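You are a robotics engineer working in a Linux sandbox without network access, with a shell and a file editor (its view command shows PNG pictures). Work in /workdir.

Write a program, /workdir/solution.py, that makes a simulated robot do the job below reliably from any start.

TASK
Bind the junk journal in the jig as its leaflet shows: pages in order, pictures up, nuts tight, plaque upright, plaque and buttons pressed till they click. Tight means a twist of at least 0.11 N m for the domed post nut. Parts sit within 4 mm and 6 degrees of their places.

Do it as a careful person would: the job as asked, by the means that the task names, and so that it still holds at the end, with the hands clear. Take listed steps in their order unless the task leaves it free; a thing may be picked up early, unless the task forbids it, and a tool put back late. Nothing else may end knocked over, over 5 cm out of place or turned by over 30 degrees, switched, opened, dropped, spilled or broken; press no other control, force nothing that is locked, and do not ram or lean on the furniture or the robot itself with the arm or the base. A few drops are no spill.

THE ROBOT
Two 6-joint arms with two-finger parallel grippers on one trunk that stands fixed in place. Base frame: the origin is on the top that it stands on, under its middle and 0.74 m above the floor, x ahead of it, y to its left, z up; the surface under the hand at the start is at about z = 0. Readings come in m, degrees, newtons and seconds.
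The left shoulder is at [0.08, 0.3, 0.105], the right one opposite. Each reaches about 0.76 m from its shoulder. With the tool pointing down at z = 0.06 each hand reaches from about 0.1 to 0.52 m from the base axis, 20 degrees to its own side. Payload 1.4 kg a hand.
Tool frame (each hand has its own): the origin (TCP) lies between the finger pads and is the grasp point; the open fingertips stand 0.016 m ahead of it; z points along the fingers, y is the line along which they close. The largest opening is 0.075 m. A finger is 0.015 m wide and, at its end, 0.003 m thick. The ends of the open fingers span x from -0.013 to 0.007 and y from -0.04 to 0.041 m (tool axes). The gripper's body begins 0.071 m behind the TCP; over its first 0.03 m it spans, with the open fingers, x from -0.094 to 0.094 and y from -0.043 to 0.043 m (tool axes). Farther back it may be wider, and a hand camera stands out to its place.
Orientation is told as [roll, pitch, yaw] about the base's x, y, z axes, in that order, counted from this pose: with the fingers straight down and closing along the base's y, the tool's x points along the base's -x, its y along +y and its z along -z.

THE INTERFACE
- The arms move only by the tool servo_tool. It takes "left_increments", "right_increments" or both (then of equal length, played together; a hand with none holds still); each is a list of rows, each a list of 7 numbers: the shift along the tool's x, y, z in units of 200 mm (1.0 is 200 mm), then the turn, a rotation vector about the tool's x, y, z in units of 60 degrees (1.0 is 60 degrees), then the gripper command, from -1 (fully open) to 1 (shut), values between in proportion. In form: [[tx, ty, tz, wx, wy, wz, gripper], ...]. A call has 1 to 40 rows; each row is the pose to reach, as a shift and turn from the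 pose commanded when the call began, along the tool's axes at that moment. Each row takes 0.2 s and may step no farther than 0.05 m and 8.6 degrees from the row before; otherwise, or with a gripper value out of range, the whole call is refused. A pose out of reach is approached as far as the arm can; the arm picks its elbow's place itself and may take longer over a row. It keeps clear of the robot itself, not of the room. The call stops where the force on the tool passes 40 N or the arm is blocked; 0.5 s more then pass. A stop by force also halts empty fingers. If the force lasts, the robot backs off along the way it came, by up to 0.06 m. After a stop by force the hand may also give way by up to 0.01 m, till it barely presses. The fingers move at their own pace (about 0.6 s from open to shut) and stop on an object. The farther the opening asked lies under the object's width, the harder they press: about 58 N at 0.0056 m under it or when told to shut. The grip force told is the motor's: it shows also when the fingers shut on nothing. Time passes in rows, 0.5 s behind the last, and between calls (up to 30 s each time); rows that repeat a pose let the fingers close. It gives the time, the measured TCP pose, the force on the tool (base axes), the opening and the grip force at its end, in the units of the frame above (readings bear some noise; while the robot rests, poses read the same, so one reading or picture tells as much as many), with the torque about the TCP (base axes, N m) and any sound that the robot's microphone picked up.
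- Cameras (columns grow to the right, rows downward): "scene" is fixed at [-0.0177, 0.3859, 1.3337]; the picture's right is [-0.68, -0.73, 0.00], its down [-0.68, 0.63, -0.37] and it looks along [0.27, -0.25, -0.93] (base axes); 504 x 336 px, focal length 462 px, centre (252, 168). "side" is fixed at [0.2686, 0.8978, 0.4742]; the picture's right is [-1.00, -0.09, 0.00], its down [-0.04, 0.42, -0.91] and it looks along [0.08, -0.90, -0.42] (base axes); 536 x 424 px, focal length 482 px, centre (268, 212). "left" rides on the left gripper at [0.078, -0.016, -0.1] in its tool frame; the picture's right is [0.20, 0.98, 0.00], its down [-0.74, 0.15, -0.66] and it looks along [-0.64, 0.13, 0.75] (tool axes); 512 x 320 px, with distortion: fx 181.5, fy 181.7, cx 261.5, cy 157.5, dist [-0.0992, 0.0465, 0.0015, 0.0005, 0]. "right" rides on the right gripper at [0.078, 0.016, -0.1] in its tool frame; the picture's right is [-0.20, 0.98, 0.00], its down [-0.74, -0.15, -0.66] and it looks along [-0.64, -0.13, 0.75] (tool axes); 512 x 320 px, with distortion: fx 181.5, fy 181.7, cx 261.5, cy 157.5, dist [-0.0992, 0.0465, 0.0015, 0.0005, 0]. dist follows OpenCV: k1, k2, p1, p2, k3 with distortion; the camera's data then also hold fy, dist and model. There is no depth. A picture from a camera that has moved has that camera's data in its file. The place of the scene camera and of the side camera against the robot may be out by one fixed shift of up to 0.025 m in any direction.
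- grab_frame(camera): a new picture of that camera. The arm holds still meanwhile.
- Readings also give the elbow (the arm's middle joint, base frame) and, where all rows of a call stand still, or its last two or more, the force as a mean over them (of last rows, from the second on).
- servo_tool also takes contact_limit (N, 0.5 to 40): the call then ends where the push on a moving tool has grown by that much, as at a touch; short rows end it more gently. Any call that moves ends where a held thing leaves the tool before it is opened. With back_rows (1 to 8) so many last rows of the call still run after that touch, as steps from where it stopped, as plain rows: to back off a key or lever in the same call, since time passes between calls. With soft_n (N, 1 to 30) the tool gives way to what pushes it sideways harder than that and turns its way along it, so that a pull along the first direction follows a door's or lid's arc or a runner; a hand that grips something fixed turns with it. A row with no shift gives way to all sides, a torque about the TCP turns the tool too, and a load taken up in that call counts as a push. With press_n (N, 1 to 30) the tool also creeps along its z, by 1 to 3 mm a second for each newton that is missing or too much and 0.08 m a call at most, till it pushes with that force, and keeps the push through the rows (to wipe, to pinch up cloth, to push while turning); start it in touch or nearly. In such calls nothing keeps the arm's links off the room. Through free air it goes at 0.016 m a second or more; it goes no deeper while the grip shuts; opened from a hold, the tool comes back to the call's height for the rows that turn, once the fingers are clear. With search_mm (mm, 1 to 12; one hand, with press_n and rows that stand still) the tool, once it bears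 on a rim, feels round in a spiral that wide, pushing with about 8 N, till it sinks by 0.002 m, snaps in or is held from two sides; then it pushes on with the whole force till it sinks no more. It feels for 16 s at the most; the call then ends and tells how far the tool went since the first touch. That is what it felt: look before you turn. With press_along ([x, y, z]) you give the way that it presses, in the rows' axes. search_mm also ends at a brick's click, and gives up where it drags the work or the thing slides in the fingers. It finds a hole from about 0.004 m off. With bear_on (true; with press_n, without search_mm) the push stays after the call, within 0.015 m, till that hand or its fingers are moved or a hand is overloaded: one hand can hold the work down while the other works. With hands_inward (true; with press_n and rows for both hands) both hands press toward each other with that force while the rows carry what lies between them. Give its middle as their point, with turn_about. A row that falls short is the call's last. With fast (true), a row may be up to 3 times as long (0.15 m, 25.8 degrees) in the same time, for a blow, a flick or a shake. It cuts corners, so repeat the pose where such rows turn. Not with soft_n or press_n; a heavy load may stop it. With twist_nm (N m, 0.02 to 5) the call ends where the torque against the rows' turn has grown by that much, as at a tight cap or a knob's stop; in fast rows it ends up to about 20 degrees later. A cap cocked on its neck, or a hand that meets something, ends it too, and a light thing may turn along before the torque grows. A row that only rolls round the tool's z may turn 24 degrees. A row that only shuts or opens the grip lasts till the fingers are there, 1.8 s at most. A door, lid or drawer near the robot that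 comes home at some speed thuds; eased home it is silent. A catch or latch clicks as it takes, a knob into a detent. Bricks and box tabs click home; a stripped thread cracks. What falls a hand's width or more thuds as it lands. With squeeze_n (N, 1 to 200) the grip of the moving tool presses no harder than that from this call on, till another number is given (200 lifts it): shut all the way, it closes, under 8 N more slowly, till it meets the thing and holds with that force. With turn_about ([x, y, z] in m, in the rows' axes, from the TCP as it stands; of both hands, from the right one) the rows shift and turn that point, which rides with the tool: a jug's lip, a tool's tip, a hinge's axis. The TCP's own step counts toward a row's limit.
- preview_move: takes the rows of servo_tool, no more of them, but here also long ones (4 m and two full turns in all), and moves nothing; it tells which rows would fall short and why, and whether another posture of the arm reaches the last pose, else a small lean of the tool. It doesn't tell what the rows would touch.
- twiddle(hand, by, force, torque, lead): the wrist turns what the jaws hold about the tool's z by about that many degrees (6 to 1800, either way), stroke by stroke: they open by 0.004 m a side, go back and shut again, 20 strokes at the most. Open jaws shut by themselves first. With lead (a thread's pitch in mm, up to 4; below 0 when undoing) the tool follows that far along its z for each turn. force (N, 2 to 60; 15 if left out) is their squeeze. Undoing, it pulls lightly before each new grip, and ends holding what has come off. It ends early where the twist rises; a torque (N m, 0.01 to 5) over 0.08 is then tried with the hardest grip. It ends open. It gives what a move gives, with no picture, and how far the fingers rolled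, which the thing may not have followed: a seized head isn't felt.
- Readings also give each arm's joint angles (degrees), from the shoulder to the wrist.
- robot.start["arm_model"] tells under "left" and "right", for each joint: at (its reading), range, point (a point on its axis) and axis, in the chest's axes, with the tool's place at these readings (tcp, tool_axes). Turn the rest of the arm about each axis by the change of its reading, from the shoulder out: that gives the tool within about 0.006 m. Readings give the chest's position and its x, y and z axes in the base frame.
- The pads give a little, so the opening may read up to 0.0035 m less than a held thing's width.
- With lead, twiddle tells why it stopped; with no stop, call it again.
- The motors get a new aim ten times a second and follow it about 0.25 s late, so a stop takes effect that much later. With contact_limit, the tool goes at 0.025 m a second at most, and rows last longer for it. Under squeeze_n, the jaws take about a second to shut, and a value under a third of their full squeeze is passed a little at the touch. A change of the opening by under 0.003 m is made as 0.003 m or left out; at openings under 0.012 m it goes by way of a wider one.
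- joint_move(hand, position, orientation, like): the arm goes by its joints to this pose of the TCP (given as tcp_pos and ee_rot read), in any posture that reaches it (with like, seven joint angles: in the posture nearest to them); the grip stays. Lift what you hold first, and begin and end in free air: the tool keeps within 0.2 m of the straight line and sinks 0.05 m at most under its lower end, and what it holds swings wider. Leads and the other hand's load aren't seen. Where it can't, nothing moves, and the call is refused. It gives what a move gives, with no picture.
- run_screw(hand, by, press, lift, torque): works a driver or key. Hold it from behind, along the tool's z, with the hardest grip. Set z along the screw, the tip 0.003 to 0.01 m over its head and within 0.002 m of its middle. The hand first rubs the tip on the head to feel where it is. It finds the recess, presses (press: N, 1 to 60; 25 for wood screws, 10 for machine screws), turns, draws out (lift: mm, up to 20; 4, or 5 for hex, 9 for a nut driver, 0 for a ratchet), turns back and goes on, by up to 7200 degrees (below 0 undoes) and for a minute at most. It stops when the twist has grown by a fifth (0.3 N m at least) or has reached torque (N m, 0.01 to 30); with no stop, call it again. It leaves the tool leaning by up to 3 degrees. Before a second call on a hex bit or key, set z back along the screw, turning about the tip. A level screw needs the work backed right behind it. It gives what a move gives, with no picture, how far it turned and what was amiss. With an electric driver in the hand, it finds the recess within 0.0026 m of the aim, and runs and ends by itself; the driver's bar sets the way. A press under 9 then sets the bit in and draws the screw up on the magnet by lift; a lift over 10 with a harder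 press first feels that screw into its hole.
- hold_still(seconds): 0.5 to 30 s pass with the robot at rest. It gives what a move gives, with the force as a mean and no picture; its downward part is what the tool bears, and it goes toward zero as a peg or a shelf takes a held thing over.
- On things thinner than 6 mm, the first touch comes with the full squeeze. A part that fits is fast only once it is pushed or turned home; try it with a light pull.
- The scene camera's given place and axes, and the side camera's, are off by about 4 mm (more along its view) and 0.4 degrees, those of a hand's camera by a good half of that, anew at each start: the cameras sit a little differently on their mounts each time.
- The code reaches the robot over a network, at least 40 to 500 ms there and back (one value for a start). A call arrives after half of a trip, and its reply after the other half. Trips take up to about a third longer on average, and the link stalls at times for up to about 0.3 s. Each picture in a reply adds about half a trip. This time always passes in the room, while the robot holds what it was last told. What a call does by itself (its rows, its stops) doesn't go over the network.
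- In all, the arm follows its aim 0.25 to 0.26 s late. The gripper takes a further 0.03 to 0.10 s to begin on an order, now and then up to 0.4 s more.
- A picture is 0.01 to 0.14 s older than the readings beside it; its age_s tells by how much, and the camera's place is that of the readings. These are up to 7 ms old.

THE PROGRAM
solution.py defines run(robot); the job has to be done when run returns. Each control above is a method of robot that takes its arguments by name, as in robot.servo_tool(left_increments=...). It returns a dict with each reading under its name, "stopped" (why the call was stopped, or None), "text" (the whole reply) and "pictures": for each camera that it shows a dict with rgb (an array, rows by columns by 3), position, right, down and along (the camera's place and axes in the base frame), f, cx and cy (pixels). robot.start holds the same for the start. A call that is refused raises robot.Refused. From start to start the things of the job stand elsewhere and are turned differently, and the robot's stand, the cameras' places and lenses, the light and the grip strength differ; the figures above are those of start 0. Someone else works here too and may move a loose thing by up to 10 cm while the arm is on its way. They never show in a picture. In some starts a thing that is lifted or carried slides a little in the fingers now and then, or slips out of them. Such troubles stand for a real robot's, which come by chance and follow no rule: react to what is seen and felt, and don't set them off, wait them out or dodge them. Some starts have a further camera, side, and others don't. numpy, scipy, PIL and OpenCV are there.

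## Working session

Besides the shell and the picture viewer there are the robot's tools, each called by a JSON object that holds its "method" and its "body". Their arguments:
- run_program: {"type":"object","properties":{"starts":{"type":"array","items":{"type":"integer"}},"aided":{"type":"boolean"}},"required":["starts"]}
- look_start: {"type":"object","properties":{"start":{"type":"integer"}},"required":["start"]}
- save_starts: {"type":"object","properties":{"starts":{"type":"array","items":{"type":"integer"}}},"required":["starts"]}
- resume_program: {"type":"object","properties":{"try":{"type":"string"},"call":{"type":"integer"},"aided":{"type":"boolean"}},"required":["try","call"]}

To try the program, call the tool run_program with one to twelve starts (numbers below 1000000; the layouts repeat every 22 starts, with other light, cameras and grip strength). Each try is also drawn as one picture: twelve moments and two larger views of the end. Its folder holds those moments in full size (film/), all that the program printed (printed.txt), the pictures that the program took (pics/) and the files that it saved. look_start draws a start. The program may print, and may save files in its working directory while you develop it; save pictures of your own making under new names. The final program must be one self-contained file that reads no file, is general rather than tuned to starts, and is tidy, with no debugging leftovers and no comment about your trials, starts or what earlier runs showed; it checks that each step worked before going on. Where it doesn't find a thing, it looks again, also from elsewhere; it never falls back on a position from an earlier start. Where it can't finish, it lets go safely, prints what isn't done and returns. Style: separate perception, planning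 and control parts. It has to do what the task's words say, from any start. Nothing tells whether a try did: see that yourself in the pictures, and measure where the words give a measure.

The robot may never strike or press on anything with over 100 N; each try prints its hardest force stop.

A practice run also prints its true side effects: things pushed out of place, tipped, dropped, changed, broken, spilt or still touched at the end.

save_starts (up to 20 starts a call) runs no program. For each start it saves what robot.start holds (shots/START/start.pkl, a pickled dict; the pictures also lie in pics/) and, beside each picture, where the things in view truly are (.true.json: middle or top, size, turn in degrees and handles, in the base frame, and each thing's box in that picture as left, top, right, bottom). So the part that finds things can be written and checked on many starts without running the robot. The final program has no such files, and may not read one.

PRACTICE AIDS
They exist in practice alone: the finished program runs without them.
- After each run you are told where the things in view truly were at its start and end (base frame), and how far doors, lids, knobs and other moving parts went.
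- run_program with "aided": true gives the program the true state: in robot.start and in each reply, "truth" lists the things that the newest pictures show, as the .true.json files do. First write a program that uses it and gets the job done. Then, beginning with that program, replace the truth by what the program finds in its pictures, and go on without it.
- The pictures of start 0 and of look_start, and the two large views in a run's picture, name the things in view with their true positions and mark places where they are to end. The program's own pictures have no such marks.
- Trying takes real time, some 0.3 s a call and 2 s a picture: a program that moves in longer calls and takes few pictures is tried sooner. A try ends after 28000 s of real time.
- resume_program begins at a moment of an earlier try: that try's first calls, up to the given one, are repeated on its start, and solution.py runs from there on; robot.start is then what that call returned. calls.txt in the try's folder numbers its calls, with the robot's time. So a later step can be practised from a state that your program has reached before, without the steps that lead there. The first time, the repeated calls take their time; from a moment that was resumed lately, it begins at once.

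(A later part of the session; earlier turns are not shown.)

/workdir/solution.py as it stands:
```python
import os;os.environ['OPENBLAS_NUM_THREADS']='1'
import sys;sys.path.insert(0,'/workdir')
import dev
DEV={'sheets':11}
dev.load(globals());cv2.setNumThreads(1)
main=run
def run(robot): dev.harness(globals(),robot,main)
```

{"method": "run_program", "body": {"starts": [0,7,1,25]}}

```text
start 0: the program ran to its end; ended at 1049 s after 479 calls; force stops 0; side effects: jj front is still touched; picture: runs/013_start0/film.png
truly, at the start (base frame, m): blue card page middle [0.396, -0.116, 0.098], turned -90.0 degrees; ledger page middle [0.243, -0.117, 0.074], turned -90.0 degrees; red card page middle [0.472, -0.116, 0.11], turned -90.0 degrees; green card page middle [0.345, -0.116, 0.09], turned -90.0 degrees; ledger page middle [0.268, -0.117, 0.078], turned -90.0 degrees; pink card page middle [0.447, -0.116, 0.106], turned -90.0 degrees; ledger page middle [0.294, -0.117, 0.082], turned -90.0 degrees; yellow card page middle [0.37, -0.116, 0.094], turned -90.0 degrees; purple card page middle [0.421, -0.116, 0.102], turned -90.0 degrees; ledger page middle [0.319, -0.117, 0.086], turned -90.0 degrees; front cover middle [0.496, -0.115, 0.117], turned -90.0 degrees; spine strip middle [0.41, 0.375, 0.018], turned -90.0 degrees; brass washer middle [0.45, 0.295, 0.018], turned 90.0 degrees; brass washer middle [0.405, 0.295, 0.018], turned 90.0 degrees; domed post nut middle [0.438, 0.44, 0.009], turned 126.0 degrees; snap button middle [0.284, 0.063, 0.004], turned -160.0 degrees
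truly, at the end (base frame, m): blue card page middle [0.319, 0.143, 0.045], turned -90.0 degrees; ledger page middle [0.319, 0.143, 0.045], turned -90.0 degrees; red card page middle [0.319, 0.143, 0.046], turned -90.0 degrees; green card page middle [0.319, 0.143, 0.047], turned -90.0 degrees; ledger page middle [0.319, 0.143, 0.048], turned -90.0 degrees; pink card page middle [0.32, 0.143, 0.049], turned -90.0 degrees; ledger page middle [0.319, 0.143, 0.05], turned -90.0 degrees; yellow card page middle [0.319, 0.143, 0.051], turned -90.0 degrees; purple card page middle [0.319, 0.143, 0.052], turned -90.0 degrees; ledger page middle [0.319, 0.143, 0.053], turned -90.0 degrees; front cover middle [0.491, -0.116, 0.133], turned -90.0 degrees; spine strip middle [0.41, 0.375, 0.018], turned -90.0 degrees; brass washer middle [0.45, 0.295, 0.018], turned 90.0 degrees; brass washer middle [0.405, 0.295, 0.018], turned 90.0 degrees; domed post nut middle [0.438, 0.44, 0.009], turned 126.0 degrees; snap button middle [0.284, 0.063, 0.004], turned -160.0 degrees
<run_path>.Trouble: the cover sheet sticks in its slot
calls 479 t 1048.5 cpu 33

start 7: the program ran to its end; ended at 990 s after 470 calls; force stops 0; side effects: none; picture: runs/013_start7/film.png
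truly, at the start (base frame, m): blue card page middle [0.343, -0.487, 0.098], turned -80.0 degrees; ledger page middle [0.192, -0.514, 0.074], turned -80.0 degrees; red card page middle [0.419, -0.474, 0.11], turned -80.0 degrees; green card page middle [0.293, -0.496, 0.09], turned -80.0 degrees; ledger page middle [0.218, -0.509, 0.078], turned -80.0 degrees; pink card page middle [0.393, -0.478, 0.106], turned -80.0 degrees; ledger page middle [0.243, -0.505, 0.082], turned -80.0 degrees; yellow card page middle [0.318, -0.492, 0.094], turned -80.0 degrees; purple card page middle [0.368, -0.483, 0.102], turned -80.0 degrees; ledger page middle [0.268, -0.5, 0.086], turned -80.0 degrees; front cover middle [0.443, -0.47, 0.117], turned -80.0 degrees; spine strip middle [0.397, -0.051, 0.018], turned -96.0 degrees; brass washer middle [0.429, -0.135, 0.018], turned 84.0 degrees; brass washer middle [0.384, -0.13, 0.018], turned 84.0 degrees; domed post nut middle [0.464, -0.345, 0.009], turned -11.0 degrees; snap button middle [0.177, -0.286, 0.004], turned -16.0 degrees
truly, at the end (base frame, m): blue card page middle [0.319, -0.257, 0.045], turned -90.0 degrees; ledger page middle [0.319, -0.257, 0.045], turned -90.0 degrees; red card page middle [0.32, -0.257, 0.046], turned -90.0 degrees; green card page middle [0.319, -0.257, 0.047], turned -90.0 degrees; ledger page middle [0.32, -0.257, 0.048], turned -90.0 degrees; pink card page middle [0.32, -0.257, 0.049], turned -90.0 degrees; ledger page middle [0.319, -0.258, 0.05], turned -90.0 degrees; yellow card page middle [0.32, -0.258, 0.051], turned -90.0 degrees; purple card page middle [0.319, -0.257, 0.052], turned -90.0 degrees; ledger page middle [0.319, -0.26, 0.063], turned -90.0 degrees; front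 cover middle [0.443, -0.47, 0.117], turned -80.0 degrees; spine strip middle [0.397, -0.051, 0.018], turned -96.0 degrees; brass washer middle [0.429, -0.135, 0.018], turned 84.0 degrees; brass washer middle [0.384, -0.13, 0.018], turned 84.0 degrees; domed post nut middle [0.464, -0.345, 0.009], turned -11.0 degrees; snap button middle [0.177, -0.286, 0.004], turned -16.0 degrees
<run_path>.Trouble: not down
calls 470 t 989.4 cpu 35

start 1: the program ran to its end; ended at 828 s after 361 calls; force stops 0; side effects: jj page6 is still touched; picture: runs/013_start1/film.png
truly, at the start (base frame, m): blue card page middle [0.373, -0.212, 0.098], turned -83.0 degrees; ledger page middle [0.222, -0.234, 0.074], turned -83.0 degrees; red card page middle [0.449, -0.203, 0.11], turned -83.0 degrees; green card page middle [0.323, -0.219, 0.09], turned -83.0 degrees; ledger page middle [0.247, -0.229, 0.078], turned -83.0 degrees; pink card page middle [0.424, -0.206, 0.106], turned -83.0 degrees; ledger page middle [0.267, -0.226, 0.082], turned -83.0 degrees; yellow card page middle [0.348, -0.215, 0.094], turned -83.0 degrees; purple card page middle [0.399, -0.209, 0.102], turned -83.0 degrees; ledger page middle [0.298, -0.224, 0.086], turned -83.0 degrees; front cover middle [0.466, -0.198, 0.117], turned -82.0 degrees; spine strip middle [0.31, 0.275, 0.018], turned -90.0 degrees; brass washer middle [0.35, 0.195, 0.018], turned 90.0 degrees; brass washer middle [0.305, 0.195, 0.018], turned 90.0 degrees; domed post nut middle [0.389, 0.128, 0.009], turned 15.0 degrees; snap button middle [0.091, 0.093, 0.004], turned -178.0 degrees
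truly, at the end (base frame, m): blue card page middle [0.221, 0.043, 0.045], turned -90.0 degrees; ledger page middle [0.221, 0.043, 0.045], turned -90.0 degrees; red card page middle [0.221, 0.043, 0.046], turned -90.0 degrees; green card page middle [0.221, 0.043, 0.047], turned -90.0 degrees; ledger page middle [0.221, 0.043, 0.048], turned -90.0 degrees; pink card page middle [0.221, 0.043, 0.049], turned -90.0 degrees; ledger page middle [0.263, -0.218, 0.084], turned -85.0 degrees; yellow card page middle [0.346, -0.209, 0.096], turned -84.0 degrees; purple card page middle [0.397, -0.205, 0.104], turned -84.0 degrees; ledger page middle [0.296, -0.217, 0.088], turned -84.0 degrees; front cover middle [0.472, -0.196, 0.119], turned -84.0 degrees; spine strip middle [0.31, 0.275, 0.018], turned -90.0 degrees; domed post nut middle [0.389, 0.128, 0.009], turned 15.0 degrees; snap button middle [0.091, 0.093, 0.004], turned -178.0 degrees; domed post nut middle [0.238, 0.125, 0.009], turned -147.0 degrees; snap button middle [0.079, -0.003, 0.004], turned 66.0 degrees
<run_path>.Trouble: the ledger sheet sticks in its slot
calls 361 t 828.0 cpu 26

start 25: the program ran to its end; ended at 292 s after 104 calls; force stops 0; side effects: jj page1 is still touched; picture: runs/013_start25/film.png
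truly, at the start (base frame, m): blue card page middle [0.344, -0.137, 0.098], turned -72.0 degrees; ledger page middle [0.198, -0.184, 0.074], turned -72.0 degrees; red card page middle [0.417, -0.114, 0.11], turned -72.0 degrees; green card page middle [0.296, -0.153, 0.09], turned -72.0 degrees; ledger page middle [0.223, -0.176, 0.078], turned -72.0 degrees; pink card page middle [0.393, -0.122, 0.106], turned -72.0 degrees; ledger page middle [0.247, -0.168, 0.082], turned -72.0 degrees; yellow card page middle [0.32, -0.145, 0.094], turned -72.0 degrees; purple card page middle [0.369, -0.13, 0.102], turned -72.0 degrees; ledger page middle [0.271, -0.161, 0.086], turned -72.0 degrees; front cover middle [0.44, -0.107, 0.117], turned -72.0 degrees; spine strip middle [0.409, 0.343, 0.018], turned -99.0 degrees; brass washer middle [0.436, 0.258, 0.018], turned 81.0 degrees; brass washer middle [0.392, 0.265, 0.018], turned 81.0 degrees; domed post nut middle [0.459, 0.072, 0.009], turned 170.0 degrees; snap button middle [0.162, 0.076, 0.004], turned -50.0 degrees
truly, at the end (base frame, m): blue card page middle [0.319, 0.143, 0.045], turned -90.0 degrees; ledger page middle [0.371, 0.034, 0.206], turned -77.0 degrees; red card page middle [0.51, -0.111, 0.11], turned -90.0 degrees; green card page middle [0.383, -0.112, 0.09], turned -90.0 degrees; ledger page middle [0.306, -0.111, 0.078], turned -90.0 degrees; pink card page middle [0.485, -0.111, 0.106], turned -90.0 degrees; ledger page middle [0.332, -0.112, 0.082], turned -90.0 degrees; yellow card page middle [0.408, -0.111, 0.094], turned -90.0 degrees; purple card page middle [0.459, -0.11, 0.102], turned -90.0 degrees; ledger page middle [0.357, -0.112, 0.086], turned -90.0 degrees; front cover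 middle [0.535, -0.111, 0.117], turned -90.0 degrees; spine strip middle [0.409, 0.343, 0.018], turned -99.0 degrees; brass washer middle [0.436, 0.258, 0.018], turned 81.0 degrees; brass washer middle [0.392, 0.265, 0.018], turned 81.0 degrees; domed post nut middle [0.459, 0.072, 0.009], turned 170.0 degrees; snap button middle [0.162, 0.076, 0.004], turned -50.0 degrees
<run_path>.Trouble: the left arm can't go straight there
calls 104 t 291.4 cpu 13
```

```bash
cd /workdir; wc -l src/*.py dev.py dry.py; ls; ls runs | tail -20
```

```text
  262 src/a_geometry.py
  412 src/b_vision.py
  138 src/c_things.py
  162 src/d_planning.py
  294 src/e_plans.py
  166 src/f_control.py
  206 src/g_task.py
   94 dev.py
   38 dry.py
 1772 total
__pycache__
ba1.py
dev.py
dry.py
f1.py
f2.py
f3.py
g1.py
geo.py
lib0.py
m.py
mont.py
pics
pl.py
runs
shots
solution.py
src
start0
t1.py
t10.py
t11.py
t12.py
t13.py
t14.py
t15.py
t2.py
t3.py
t4.py
t5.py
t6.py
t7.py
t8.py
t9.py
tab.py
top.py
v
x_old.py
zoom.py
006_start0
006_start1
006_start14
006_start7
007_start0
007_start7
008_start0
009_start0
010_start0
010_start7
011_start0
011_start1
011_start7
012_start0
012_start1
012_start7
013_start0
013_start1
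013_start25
013_start7
```

```bash
cd /workdir; cat src/a_geometry.py src/b_vision.py
```

```text
import itertools
from typing import NamedTuple

import cv2
import numpy as np
from scipy import ndimage
from scipy.optimize import least_squares
from scipy.spatial.transform import Rotation

# =============================================================================
# Geometry
# =============================================================================

X, Y, Z = np.eye(3)
HANDS = ("left", "right")


class Trouble(Exception):
    """A step did not work."""


def other(hand):
    return "right" if hand == "left" else "left"


def norm(v):
    return float(np.linalg.norm(v))


def unit(v):
    v = np.asarray(v, float)
    return v / np.linalg.norm(v, axis=-1, keepdims=True)


def rotation(vector):
    return cv2.Rodrigues(np.asarray(vector, float))[0]


def rotation_vector(R):
    return Rotation.from_matrix(R).as_rotvec()


def turn(axis, degrees):
    return rotation(unit(axis) * np.radians(degrees))


def turns(axis, degrees):
    """Stack of rotations about the coordinate axis 0, 1 or 2."""
    a = np.radians(degrees)
    i, j = (axis + 1) % 3, (axis + 2) % 3
    R = np.zeros(np.shape(a) + (3, 3))
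    R[..., axis, axis] = 1
    R[..., i, i] = R[..., j, j] = np.cos(a)
    R[..., j, i] = np.sin(a)
    R[..., i, j] = -R[..., j, i]
    return R


def pose(position=(0, 0, 0), R=None):
    """Homogeneous transform, or a stack of them."""
    position = np.asarray(position, float)
    R = np.eye(3) if R is None else R
    T = np.zeros(np.broadcast_shapes(position.shape[:-1], R.shape[:-2]) + (4, 4))
    T[..., :3, :3], T[..., :3, 3], T[..., 3, 3] = R, position, 1
    return T


def inverse(T):
    Rt = np.swapaxes(T[..., :3, :3], -1, -2)
    return pose(-(Rt @ T[..., :3, 3:])[..., 0], Rt)


def apply(T, points):
    return np.asarray(points, float) @ T[:3, :3].T + T[:3, 3]


def shifted(T, vector):
    """T moved along the base axes."""
    return pose(vector) @ T


def nudge(step):
    """Small motion from a shift (m) and a rotation vector (rad)."""
    return pose(step[:3], rotation(step[3:]))


def difference(A, B):
    """Shift and rotation vector that lead from A to B, in A's axes."""
    D = inverse(A) @ B
    return np.r_[D[:3, 3], rotation_vector(D[:3, :3])]


def apart(A, B):
    """Distance (m) and angle (degrees) between two poses."""
    d = difference(A, B)
    return norm(d[:3]), float(np.degrees(norm(d[3:])))


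def yaw_of(T):
    return float(np.degrees(np.arctan2(T[1, 0], T[0, 0])))


def flat_pose(position, yaw):
    return pose(position, turn(Z, yaw))


def wrap(degrees, period=360.0):
    return (degrees + period / 2) % period - period / 2


# =============================================================================
# The arms
# =============================================================================

TOOL_DOWN = np.diag([-1.0, 1.0, -1.0])
JOINT_RANGE = np.array([[-148, 173], [-88, 118], [2, 175], [-88, 88], [2, 178], [-118, 118]], float)
MIRROR = {"left": -1, "right": 1}
UPPER_ARM = 0.264
FOREARM = np.array([0.245, 0.0, 0.06])
WRIST_LINK = 0.074
WRIST_TO_TCP = np.array([0.044, 0.0, 0.1662])
FLANGE = np.array([[0, 0, 1.0], [0, 1, 0], [-1, 0, 0]])
FINGER_REACH = 0.016
MAX_OPENING = 0.075


def arm_base(hand):
    return np.array([0.06, -0.3 * MIRROR[hand], 0.105])


def link_poses(hand, q):
    """Poses of upper arm, forearm, wrist link and tool for joint angles (..., 6)."""
    q, s = np.asarray(q, float), MIRROR[hand]
    swing = turns(2, s * q[..., 0])
    upper = pose(arm_base(hand) + 0.02 * swing[..., 0], swing @ turns(1, q[..., 1]))
    fore = upper @ pose([0, 0, UPPER_ARM], turns(1, q[..., 2] - 90))
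    wrist = fore @ pose(FOREARM, turns(1, q[..., 3]))
    roll = turns(2, -s * (q[..., 4] - 90)) @ turns(0, s * q[..., 5]) @ FLANGE
    return upper, fore, wrist, wrist @ pose([WRIST_LINK, 0, 0], roll) @ pose(WRIST_TO_TCP)


def forward(hand, q):
    return link_poses(hand, q)[3]


def joint_axes(hand, q):
    """Direction of each joint's axis and a point on it, both (..., 6, 3)."""
    s = MIRROR[hand]
    upper, fore, wrist, tool = link_poses(hand, q)
    centre = tool[..., :3, 3] - tool[..., :3, :3] @ WRIST_TO_TCP
    level = upper[..., :3, 1]
    axes = [0 * level + s * Z, level, level, level, -s * wrist[..., :3, 2], s * tool[..., :3, 2]]
    points = [0 * level + arm_base(hand), upper[..., :3, 3], fore[..., :3, 3], wrist[..., :3, 3], centre, centre]
    return np.stack(axes, -2), np.stack(points, -2)


def jacobian(hand, q, point=None):
    """Shift of a point on the tool (m) and its turn (rad), in base axes, per degree of each joint."""
    axes, points = joint_axes(hand, q)
    point = forward(hand, q)[:3, 3] if point is None else point
    return np.radians(np.c_[np.cross(axes, point - points), axes].T)


def weight_torques(hand, q):
    """Torque (N m) that the arm's own weight puts on each joint."""
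    upper, fore, wrist, tool = link_poses(hand, q)
    axes, points = joint_axes(hand, q)
    torques = np.zeros(np.shape(q))
    for T, centre, mass, joints in ((upper, (0, 0, 0.13), 1.5, 2), (fore, (0.12, 0, 0.055), 1.0, 3),
                                    (wrist, (0.06, 0, 0.05), 0.5, 4), (tool, (-0.044, 0, -0.16), 0.4, 5),
                                    (tool, (-0.03, 0, -0.09), 0.6, 6)):
        lever = (T[..., :3, :3] @ centre + T[..., :3, 3])[..., None, :] - points
        torques[..., :joints] += (np.cross(lever, -9.81 * mass * Z) * axes).sum(-1)[..., :joints]
    return torques


def joints_for(hand, T):
    """Joint angles (..., 6) that give the tool pose T; NaN where it is too far."""
    s, R = MIRROR[hand], T[..., :3, :3]
    w = T[..., :3, 3] - R @ WRIST_TO_TCP - arm_base(hand)
    swing = np.degrees(np.arctan2(w[..., 1], w[..., 0]))
    M = turns(2, -swing) @ R @ FLANGE.T
    pitch = np.arctan2(-M[..., 2, 0], M[..., 0, 0])
    yaw = np.degrees(np.arcsin(np.clip(M[..., 1, 0], -1, 1)))
    roll = np.degrees(np.arctan2(-M[..., 1, 2], M[..., 1, 1]))
    r = np.hypot(w[..., 0], w[..., 1]) - 0.02 - WRIST_LINK * np.cos(pitch)
    h = w[..., 2] + WRIST_LINK * np.sin(pitch)
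    fore = norm(FOREARM)
    cosine = (r * r + h * h - UPPER_ARM ** 2 - fore ** 2) / (2 * UPPER_ARM * fore)
    bend = np.arccos(np.where(np.abs(cosine) < 1, cosine, np.nan))
    lean = np.degrees(np.arctan2(r, h) - np.arctan2(fore * np.sin(bend), UPPER_ARM + fore * np.cos(bend)))
    elbow = np.degrees(bend + np.arctan2(FOREARM[2], FOREARM[0]))
    flex = wrap(np.degrees(pitch) - lean - elbow + 90)
    return np.stack([s * swing, lean, elbow, flex, 90 - s * yaw, s * roll], -1)


def joint_room(q):
    """Degrees left to the nearest joint stop, to the stretched elbow, or till the wrist is over the arm's foot."""
    low = np.maximum(JOINT_RANGE[:, 0], [-180, -180, 20, -180, -180, -180])
    lean, fore, wrist = np.radians(np.moveaxis(np.cumsum(q[..., 1:4], -1) - [0, 90, 90], -1, 0))
    radius = UPPER_ARM * np.sin(lean) + FOREARM[0] * np.cos(fore) + FOREARM[2] * np.sin(fore) + WRIST_LINK * np.cos(wrist)
    room = np.minimum(np.minimum(q - low, JOINT_RANGE[:, 1] - q).min(-1), 300 * (radius - 0.05))
    return np.nan_to_num(room, nan=-99.0)


def joints_read(hand, reply):
    """Joint angles from a reply, made finer with the tool's pose as it reads."""
    q = np.delete(np.array(reply[hand + "_joint angles"], float), 2)
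    T = forward(hand, q)
    R = Rotation.from_euler("xyz", reply[hand + "_ee_rot"], degrees=True).as_matrix() @ TOOL_DOWN
    weights = np.repeat([1000, 57.3], 3)
    error = weights * np.r_[reply[hand + "_tcp_pos"] - T[:3, 3], rotation_vector(R @ T[:3, :3].T)]
    A = weights[:, None] * jacobian(hand, q)
    return q + np.linalg.solve(A.T @ A + np.eye(6), A.T @ error)


class ArmModel:
    """How an arm truly stands at its readings, learnt from the places where its camera is found to be."""

    DOUBT = np.array([[0.012, 0.012, 0.004, 0.007, 0.017, 0.009],  # pose of the arm's foot
                      [1.0, 0.6, 0.6, 2.0, 1.5, 2.0],  # zero of each joint
                      [0.0, 0.05, 0.12, 0.3, 0.2, 0.2],  # give per N m
                      [0.0, 0.15, 0.1, 0.15, 0.15, 0.15],  # play that the weight takes up
                      [0.003, 0.003, 0.003, 0.006, 0.006, 0.006]])  # seat of the camera

    def __init__(self, hand, told_mount):
        self.hand, self.told_mount, self.sightings = hand, told_mount, []
        self.use(np.zeros(self.DOUBT.size))

    def use(self, x):
        self.x = x
        foot, self.zero, self.give, self.play, seat = x.reshape(self.DOUBT.shape) * self.DOUBT
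        self.foot = pose(arm_base(self.hand)) @ nudge(foot) @ pose(-arm_base(self.hand))
        self.mount = self.told_mount @ nudge(seat)

    def bend(self, q):
        torques = weight_torques(self.hand, q)
        return self.zero + self.give * torques + self.play * np.tanh(torques / 0.05)

    def links(self, q):
        return [self.foot @ T for T in link_poses(self.hand, q + self.bend(q))]

    def tool(self, q):
        return self.links(q)[3]

    def joints(self, T):
        """The readings at which the tool truly stands at T."""
        true = joints_for(self.hand, inverse(self.foot) @ T)
        return true - self.bend(true - self.zero)

    def learn(self, q, camera, landmark):
        """Takes in that at readings q the camera stood so, as measured on a landmark with the given pose."""
        self.sightings.append((q, inverse(camera) @ landmark, inverse(landmark)))
        readings, seen, back = (np.array(part) for part in zip(*self.sightings))

        def misses(x):
            self.use(x)
            D = back @ self.tool(readings) @ self.mount @ seen
            miss = np.c_[D[:, :3, 3] / 0.0007, rotation_vector(D[:, :3, :3]) / 0.005].ravel()
            return np.r_[miss / (1 + (miss / 2) ** 2) ** 0.25, x]

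        self.use(least_squares(misses, self.x, method="lm", xtol=1e-4, ftol=1e-5).x)
# =============================================================================
# Perception: pictures, shapes, and fitting a shape to its edges
# =============================================================================

UNKNOWN = (np.nan, np.nan, np.nan)


def tones(rgb):
    """Log brightness, warmth and greenness of colours; shadows change only the first."""
    r, g, b = np.moveaxis(np.log(np.asarray(rgb, np.float32) + 12), -1, 0)
    return np.stack([(r + g + b) / 3, r - b, 1.5 * (g - (r + b) / 2)], -1)


def sample(image, uv):
    """Bilinear samples of an image at pixel positions (..., 2)."""
    flat = np.asarray(uv, np.float32).reshape(-1, 2)
    count = len(flat)
    grid = np.resize(flat, (count // 512 + 1, 512, 2))
    out = cv2.remap(image, grid, None, cv2.INTER_LINEAR, borderMode=cv2.BORDER_REPLICATE)
    return out.reshape((-1,) + image.shape[2:])[:count].reshape(np.shape(uv)[:-1] + image.shape[2:])


def told_pose(picture):
    axes = np.stack([picture["right"], picture["down"], picture["along"]], 1)
    return pose(picture["position"], Rotation.from_matrix(axes).as_matrix())


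class View:
    """One picture, its lens, the camera's pose T, and how far off the robot's own parts hide things in it."""

    def __init__(self, picture, T, robot_balls):
        self.rgb = np.ascontiguousarray(picture["rgb"], np.float32)
        self.tones = tones(cv2.GaussianBlur(self.rgb, (0, 0), 0.6))
        self.f = np.array([picture["f"], picture.get("fy", picture["f"])], float)
        self.centre = np.array([picture["cx"], picture["cy"]], float)
        self.lens = np.array(picture.get("dist", np.zeros(5)), float)
        self.size = np.array(self.rgb.shape[1::-1])
        self.T = T
        u, v = np.meshgrid(*(np.arange(1, n + 2, 3) for n in self.size))
        along = self.rays(np.stack([u, v], -1)) @ (robot_balls[:, :3] - self.eye).T
        inside = robot_balls[:, 3] ** 2 - ((robot_balls[:, :3] - self.eye) ** 2).sum(1) + along ** 2
        entry = along - np.sqrt(np.maximum(inside, 0))
        self.robot_depth = np.where((inside > 0) & (entry > 0.012), entry, 9.0).min(1).reshape(u.shape)

    @property
    def eye(self):
        return self.T[:3, 3]

    def project(self, points):
        d = (np.asarray(points, float) - self.eye) @ self.T[:3, :3]
        depth = np.maximum(d[..., 2], 1e-3)
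        x, y = np.clip(d[..., 0] / depth, -3, 3), np.clip(d[..., 1] / depth, -3, 3)
        k1, k2, p1, p2, k3 = self.lens
        r2 = x * x + y * y
        gain = 1 + r2 * (k1 + r2 * (k2 + r2 * k3))
        return np.stack([x * gain + 2 * p1 * x * y + p2 * (r2 + 2 * x * x),
                         y * gain + p1 * (r2 + 2 * y * y) + 2 * p2 * x * y], -1) * self.f + self.centre

    def rays(self, uv):
        K = np.array([[self.f[0], 0, self.centre[0]], [0, self.f[1], self.centre[1]], [0, 0, 1]])
        xy = cv2.undistortPointsIter(np.asarray(uv, float).reshape(-1, 1, 2), K, self.lens, None, None,
                                     (cv2.TERM_CRITERIA_COUNT, 20, 0))[:, 0]
        return unit(np.c_[xy, np.ones(len(xy))] @ self.T[:3, :3].T)

    def on_level(self, uv, height):
        rays = self.rays(uv)
        return self.eye + rays * ((height - self.eye[2]) / rays[:, 2])[:, None]

    def open_at(self, uv, distance, border=3):
        """Whether something that far off would be seen at these pixels."""
        cell = np.clip(uv, 0, self.size - 1).astype(int) // 3
        within = ((uv >= border) & (uv <= self.size - 1 - border)).all(-1)
        return within & (self.robot_depth[cell[..., 1], cell[..., 0]] > distance + 0.004)

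    def shows(self, points, border=3):
        return self.open_at(self.project(points), np.linalg.norm(points - self.eye, axis=-1), border)

    def plan(self, T, half, step):
        """The picture as seen square on to the x-y plane of T: rows along x, columns along y."""
        x, y = (np.arange(-round(h / step), round(h / step) + 1) * step for h in half)
        points = apply(T, np.stack(np.broadcast_arrays(x[:, None], y[None], 0.0), -1))
        return sample(self.rgb, self.project(points)), self.shows(points, 1), points


class Block:
    """A box of one colour; `top` is the colour of its +z face where that differs."""

    rim = False

    def __init__(self, centre, size, colour, top=None, R=None, edges=True):
        self.T, self.half = pose(centre, R), np.asarray(size, float) / 2
        self.tones, self.edges = tones([colour, top or colour]), edges

    def outline(self, eye, spacing):
        points, tangents = [], []
        for a in range(3):
            count = int(2 * self.half[a] / spacing)
            b, c = (a + 1) % 3, (a + 2) % 3
            for sb in (-1, 1):
                for sc in (-1, 1):
                    if count and (sb * eye[b] > self.half[b] or sc * eye[c] > self.half[c]):
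                        p = np.zeros((count, 3))
                        p[:, a] = ((np.arange(count) + 0.5) / count * 2 - 1) * self.half[a]
                        p[:, b], p[:, c] = sb * self.half[b], sc * self.half[c]
                        points.append(p)
                        tangents.append(np.tile(np.eye(3)[a], (count, 1)))
        return points, tangents
< truncated lines 370-391 >
... self.half[a]
                p[:, 1 - a] = side * self.half[1 - a]
                p[:, 2] = 0 if side * eye[1 - a] > self.half[1 - a] else np.sign(eye[2]) * self.half[2]
                points.append(p)
                tangents.append(np.tile(np.eye(3)[a], (count, 1)))
        return points, tangents


class Frame(Card):
    """A light line that is printed round a rectangle."""

    def hit(self, eye, rays):
        return np.full(len(rays), np.inf), np.zeros(len(rays), bool)

    def outline(self, eye, spacing):
        return super().outline(eye, spacing) if eye[2] > 0 else ([], [])


class Wedge(Block):
    """A box whose top rises along x by `slope`; `size` gives its height in the middle."""

    def __init__(self, centre, size, slope, colour):
        super().__init__(centre, size, colour)
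        self.slope = slope

    def outline(self, eye, spacing):
        points, tangents = super().outline(eye - Z * self.slope * eye[0], spacing)
        for p, t in zip(points, tangents):
            share = (p[:, 2] / self.half[2] + 1) / 2
            p[:, 2] += share * self.slope * p[:, 0]
            t[:, 2] += share * self.slope * t[:, 0]
        return points, tangents

    def hit(self, eye, rays):
        shear = np.eye(3) - self.slope * np.outer(Z, X)
        deep = Block((0, 0, 0), 2 * self.half + Z, UNKNOWN)
        entry, top = deep.hit(shear @ eye + Z / 2, rays @ shear.T)
        above = eye[2] + np.where(np.isfinite(entry), entry, 0) * rays[:, 2] > -self.half[2]
        return np.where(above, entry, np.inf), top


class Round(Block):
    """An upright cylinder."""

    def __init__(self, centre, diameter, height, colour, top=None, edges=True):
        super().__init__(centre, (diameter, diameter, height), colour, top, edges=edges)

    def outline(self, eye, spacing):
        r, h = self.half[0], self.half[2]
        a = np.linspace(0, 2 * np.pi, max(12, int(2 * np.pi * r / spacing)), endpoint=False)
        ring = np.stack([np.cos(a), np.sin(a), 0 * a], 1)
        levels = (-h, h) if h > 3e-4 else (h,)
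        points, tangents = [r * ring + z * Z for z in levels], [np.cross(Z, ring)] * len(levels)
        count, reach = int(2 * h / spacing), np.hypot(eye[0], eye[1])
        if count and reach > 2 * r:
            for side in (-1, 1):
                b = np.arctan2(eye[1], eye[0]) + side * np.arccos(r / reach)
                z = ((np.arange(count) + 0.5) / count * 2 - 1) * h
                points.append(r * np.array([np.cos(b), np.sin(b), 0]) + z[:, None] * Z)
                tangents.append(np.tile(Z, (count, 1)))
        return points, tangents

    def hit(self, eye, rays):
        a, b = (rays[:, :2] ** 2).sum(1), rays[:, :2] @ eye[:2]
        with np.errstate(divide="ignore", invalid="ignore"):
            root = np.sqrt(b * b - a * (eye[:2] @ eye[:2] - self.half[0] ** 2))
            low, high = (-self.half[2] - eye[2]) / rays[:, 2], (self.half[2] - eye[2]) / rays[:, 2]
            cap = np.minimum(low, high)
            entry, leave = np.maximum((-b - root) / a, cap), np.minimum((-b + root) / a, np.maximum(low, high))
        return np.where((entry < leave) & (entry > 0), entry, np.inf), (cap >= entry) & (eye[2] > 0)


def cast(eye, points, things, behind):
    """Tones met by the rays from the eye through the points, and how far along; things are (pose, solids)."""
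    reach, seen = np.full(len(points), np.inf), np.tile(tones(behind), (len(points), 1))
    for T, solids in things:
        for solid in solids:
            into = inverse(T @ solid.T)
            t, top = solid.hit(apply(into, eye), (points - eye) @ into[:3, :3].T)
            nearer = t < reach
            reach[nearer], seen[nearer] = t[nearer], solid.tones[top[nearer].astype(int)]
    return seen, reach


class Edges:
    """The edges of a shape that one view should show, with the change of tone expected across each."""

    def __init__(self, view, shape, T, around=(), behind=UNKNOWN, pixels=3.0, hidden_too=False):
        spacing = pixels * norm(T[:3, 3] - view.eye) / view.f[0]
        points, tangents, owner, rim = [np.zeros((0, 3))], [np.zeros((0, 3))], [], []
        for n, solid in enumerate(shape):
            if solid.edges:
                for p, t in zip(*solid.outline(apply(inverse(T @ solid.T), view.eye), spacing)):
                    points.append(apply(solid.T, p))
                    tangents.append(t @ solid.T[:3, :3].T)
                    owner += [n] * len(p)
                    rim += [solid.rim and p[0, 2] == 0] * len(p)
        local, rim = np.vstack(points), np.array(rim, bool)
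        points, tangents = apply(T, local), np.vstack(tangents) @ T[:3, :3].T
        rays = points - view.eye
        distance = np.linalg.norm(rays, axis=1)
        across = unit(np.cross(tangents, rays) + 1e-12) * distance[:, None] / view.f[0]
        side = np.where(rim, 1.5, 0.7)[:, None] * across
        seen, reach = cast(view.eye, np.vstack([points - side, points + side, points]), [(T, shape), *around], behind)
        (before, after, _), reach = np.split(seen, 3), np.split(reach, 3)[2]
        change = after - before
        plain = (np.abs(change).max(1) < 0.02) | (np.isnan(before[:, 0]) & np.isnan(after[:, 0]))
        keep = (reach > np.where(rim, 0.98, 0.996)) & (rim | ~plain) & (hidden_too | view.shows(points))
        uv = view.project(points)
        along = unit(view.project(points + 1e-4 * tangents) - uv + 1e-12)
        normal = np.stack([-along[:, 1], along[:, 0]], 1)
        normal *= np.sign(((view.project(points + across) - uv) * normal).sum(1, keepdims=True))
        self.view, self.local, self.normal, self.rim = view, local[keep], normal[keep], rim[keep]
        self.change = np.where(plain[:, None], 0, change)[keep].astype(np.float32)
        self.owner, self.distance = np.array(owner, int)[keep], distance[keep]

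    def __len__(self):
        return len(self.local)

    def likeness(self, change):
        """How well measured changes of tone (points, trials, 3) suit the expected ones: 0 to about 1."""
        expected = self.change[:, None]
        size = np.sqrt((change ** 2).sum(-1)) + 1e-6
        wanted = np.sqrt((expected ** 2).sum(-1)) + 1e-6
        cosine = np.maximum((change * expected).sum(-1) / (size * wanted), 0)
        known = cosine ** 2 * size / (size + np.minimum(0.25 * wanted, 0.2))
        return np.where(np.isnan(wanted), 0.8 * size / (size + 0.12), known)

    def rim_likeness(self, before, middle, after):
        """The same for a light line, from the brightness on it and on its two sides."""
        rise = np.maximum(middle - np.maximum(before, after), 0) * self.rim[:, None]
        return rise / (rise + 0.07)

    def scores(self, uv, image, width):
        """Likeness at pixel positions (points, trials, 2); hidden ones count as middling."""
        step = width * self.normal[:, None]
        like = self.likeness(sample(image, uv + step) - sample(image, uv - step))
        if self.rim.any():
            like = np.maximum(like, self.rim_likeness(*(sample(image, uv + k * step)[..., 0] for k in (-1.5, 0, 1.5))))
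        return np.where(self.view.open_at(uv, self.distance[:, None], 0), like, 0.15)

    def measure(self, uv, reach):
        """Offset along the normal to the best edge within reach, and its likeness."""
        t = np.arange(-reach - 2.5, reach + 2.51, 0.5)
        along = self.normal[:, ::-1] * [1, -1]
        line = uv[:, None] + t[:, None] * self.normal[:, None]
        colours = sum(sample(self.view.rgb, line + k * along[:, None]) for k in (-1, 0, 1)) / 3
        shade, t = tones(colours), t[4:-4]
        step = best_peak(t, np.linalg.norm(colours[:, 6:-2] - colours[:, 2:-6], axis=-1),
                         self.likeness(shade[:, 6:-2] - shade[:, 2:-6]))
        light = shade[..., 0]
        line = best_peak(t, colours[:, 4:-4].sum(-1), self.rim_likeness(light[:, :-8], light[:, 4:-4], light[:, 8:]))
        return np.where(line[1] > 0.6 * step[1], [line[0], np.maximum(line[1], step[1])], step)


def best_peak(t, strength, likeness):
    """Per row: place and likeness of the peak of strength that suits best, near ones preferred."""
    peak = (strength[:, 1:-1] >= strength[:, :-2]) & (strength[:, 1:-1] >= strength[:, 2:])
    best = 1 + np.argmax(likeness[:, 1:-1] * peak * np.exp(-0.5 * (t[1:-1] / t[-1]) ** 2), axis=1)
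    rows = np.arange(len(strength))
    a, b, c = (strength[rows, best + k] for k in (-1, 0, 1))
    fine = np.clip((a - c) / np.minimum(2 * (a - 2 * b + c), -1e-6), -0.5, 0.5)
    return t[best] + 0.5 * fine, likeness[rows, best] * peak[rows, best - 1]


def freedoms(shift, degrees, axes=None, pivot=(0, 0, 0)):
    """Expected errors of a pose, as rows of shift and turn: along and about `axes`, turning about `pivot`."""
    axes = np.eye(3) if axes is None else axes
    shifts = [np.r_[s * a, 0, 0, 0] for s, a in zip(np.broadcast_to(shift, 3), axes.T) if s]
    spins = [np.radians(d) * np.r_[np.cross(pivot, a), a] for d, a in zip(np.broadcast_to(degrees, 3), axes.T) if d]
    return np.array(shifts + spins).reshape(-1, 6)


def camera_freedoms(view, T, shift, degrees):
    """The same for an object at T, as they come from a doubt about the camera's pose."""
    return freedoms(shift, degrees, pivot=apply(inverse(T), view.eye))


class Fit:
    """Fits the pose of a shape to one or more views. `loose` holds the expected errors of the guess."""

    def __init__(self, views, shape, guess, loose, around=(), behind=UNKNOWN):
        self.views, self.shape, self.guess, self.loose = views, shape, guess, loose
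        self.around, self.behind = around, behind
        self.x = np.zeros(len(loose))
        self.edges, self.likeness, self.offsets = [], np.zeros(0), np.zeros(0)
        self.information = np.zeros((len(loose), len(loose)))

    @property
    def T(self):
        return self.guess @ nudge(self.x @ self.loose)

    def find_edges(self, pixels):
        found = [Edges(view, self.shape, self.T, self.around, self.behind, pixels) for view in self.views]
        self.edges = [edges for edges in found if len(edges)]

    def pixels(self, edges):
        """Pixel positions of the edge points and their derivatives (points, 2, freedoms)."""
        T = self.T
        moves = self.loose[:, None, :3] + np.cross(self.loose[:, None, 3:], edges.local)
        uv = edges.view.project(apply(T, edges.local))
        return uv, np.moveaxis(edges.view.project(apply(T, edges.local + 0.01 * moves)) - uv, 0, -1) / 0.01

    def search(self, tries=1500, keep=6, pixels=6.0):
        """Looks widely for the pose, from blurred to sharp, and then refines it."""
        self.find_edges(pixels)
        if not self.edges:
            return self
        rng = np.random.default_rng(0)
        linear = [self.pixels(edges) for edges in self.edges]
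        slopes = np.vstack([np.einsum("nik,ni->nk", J, e.normal) for (_, J), e in zip(linear, self.edges)])
        stiffness = slopes.T @ slopes / len(slopes)
        seeds, spread = self.x[None], np.eye(len(self.x))
        for width in (4.0, 3.0, 2.0, 1.4, 1.0):
            if width > 1.5 and np.trace(stiffness) < width ** 2:
                continue
            trials = seeds[np.arange(tries) % len(seeds)]
            trials[len(seeds):] += rng.normal(size=(tries - len(seeds), len(self.x))) @ spread.T
            score = sum(e.scores((uv[..., None] + J @ (trials - self.x).T).transpose(0, 2, 1).astype(np.float32),
                                 cv2.GaussianBlur(e.view.tones, (0, 0), 0.4 * width), width).sum(0)
                        for (uv, J), e in zip(linear, self.edges)) / len(slopes) - 0.003 * (trials ** 2).sum(1)
            order, seeds = np.argsort(-score)[:200], []
            for x in trials[order]:
                if len(seeds) < keep and all((x - s) @ stiffness @ (x - s) > width ** 2 for s in seeds):
                    seeds.append(x)
            seeds, tries = np.array(seeds), max(tries * 2 // 3, 400)
            spread = np.linalg.cholesky(np.linalg.inv(2 * np.eye(len(self.x)) + stiffness * len(self.x) / width ** 2))
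        results = []
        for x in seeds[:3]:
            self.x = x.copy()
            self.refine((2.5, 1.5), pixels)
            results.append((self.match - 0.003 * self.x @ self.x, self.x))
        self.x = max(results, key=lambda result: result[0])[1]
        return self.refine((1.5, 1.5))

    def refine(self, reaches=(4, 3, 2, 1.5, 1.5), pixels=3.0):
        """Draws the shape onto the nearest suitable edges."""
        for n, reach in enumerate(reaches):
            if n % 3 == 0:
                self.find_edges(pixels)
            if not self.edges:
                self.likeness = self.offsets = np.zeros(0)
                return self
            parts = []
            for edges in self.edges:
                uv, J = self.pixels(edges)
                parts.append((np.einsum("nik,ni->nk", J, edges.normal), *edges.measure(uv, reach)))
            slopes, offsets, self.likeness = (np.concatenate(part) for part in zip(*parts))
            step = np.zeros(len(self.x))
            for scale in (0.6 * reach, 0.4 * reach, 0.3 * reach, 0.3 * reach):
                weight = pixels / 3 * self.likeness ** 2 / (1 + ((offsets - slopes @ step) / scale) ** 2) ** 2
                self.information = slopes.T @ (weight[:, None] * slopes)
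                step = np.linalg.solve(self.information + np.eye(len(step)), slopes.T @ (weight * offsets) - self.x)
            self.x, self.offsets = self.x + step, offsets - slopes @ step
        return self

    @property
    def support(self):
        """Per edge point: how well the picture bears it out."""
        return self.likeness * np.exp(-0.5 * (self.offsets / 0.7) ** 2)

    @property
    def match(self):
        return float(self.support.sum() / (len(self.offsets) + 3))


def scan(view, shape, area, yaws, behind, pixels, count=4):
    """The likeliest places of a shape that stands on the table within area ((x0, x1), (y0, y1))."""
    tile, found = 0.15, []
    image = cv2.GaussianBlur(view.tones, (0, 0), 1.0)
    for x, y, yaw in itertools.product(*(np.arange(low + tile / 2, high + tile / 2, tile) for low, high in area), yaws):
        T = flat_pose((x, y, 0), yaw)
        if (T[:3, 3] - view.eye) @ view.T[:3, 2] < 0.1 or np.abs(view.project(T[:3, 3]) / view.size - 0.5).max() > 0.7:
            continue
        edges = Edges(view, shape, T, behind=behind, pixels=pixels, hidden_too=True)
        steps = np.arange(-tile / 2, tile / 2, max(2.2 * norm(T[:3, 3] - view.eye) / view.f[0], 0.005))
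        shifts = np.array([(a, b, 0) for a in steps for b in steps])
        score = edges.scores(view.project(apply(T, edges.local)[:, None] + shifts), image, 2.0).mean(0)
        found += [(score[k], shifted(T, shifts[k])) for k in np.argsort(-score)[:3]]
    places = []
    for _, T in sorted(found, key=lambda item: -item[0]):
        if len(places) < count and all(apart(T, seen)[0] > 0.018 for seen in places):
            places.append(T)
    return places
```

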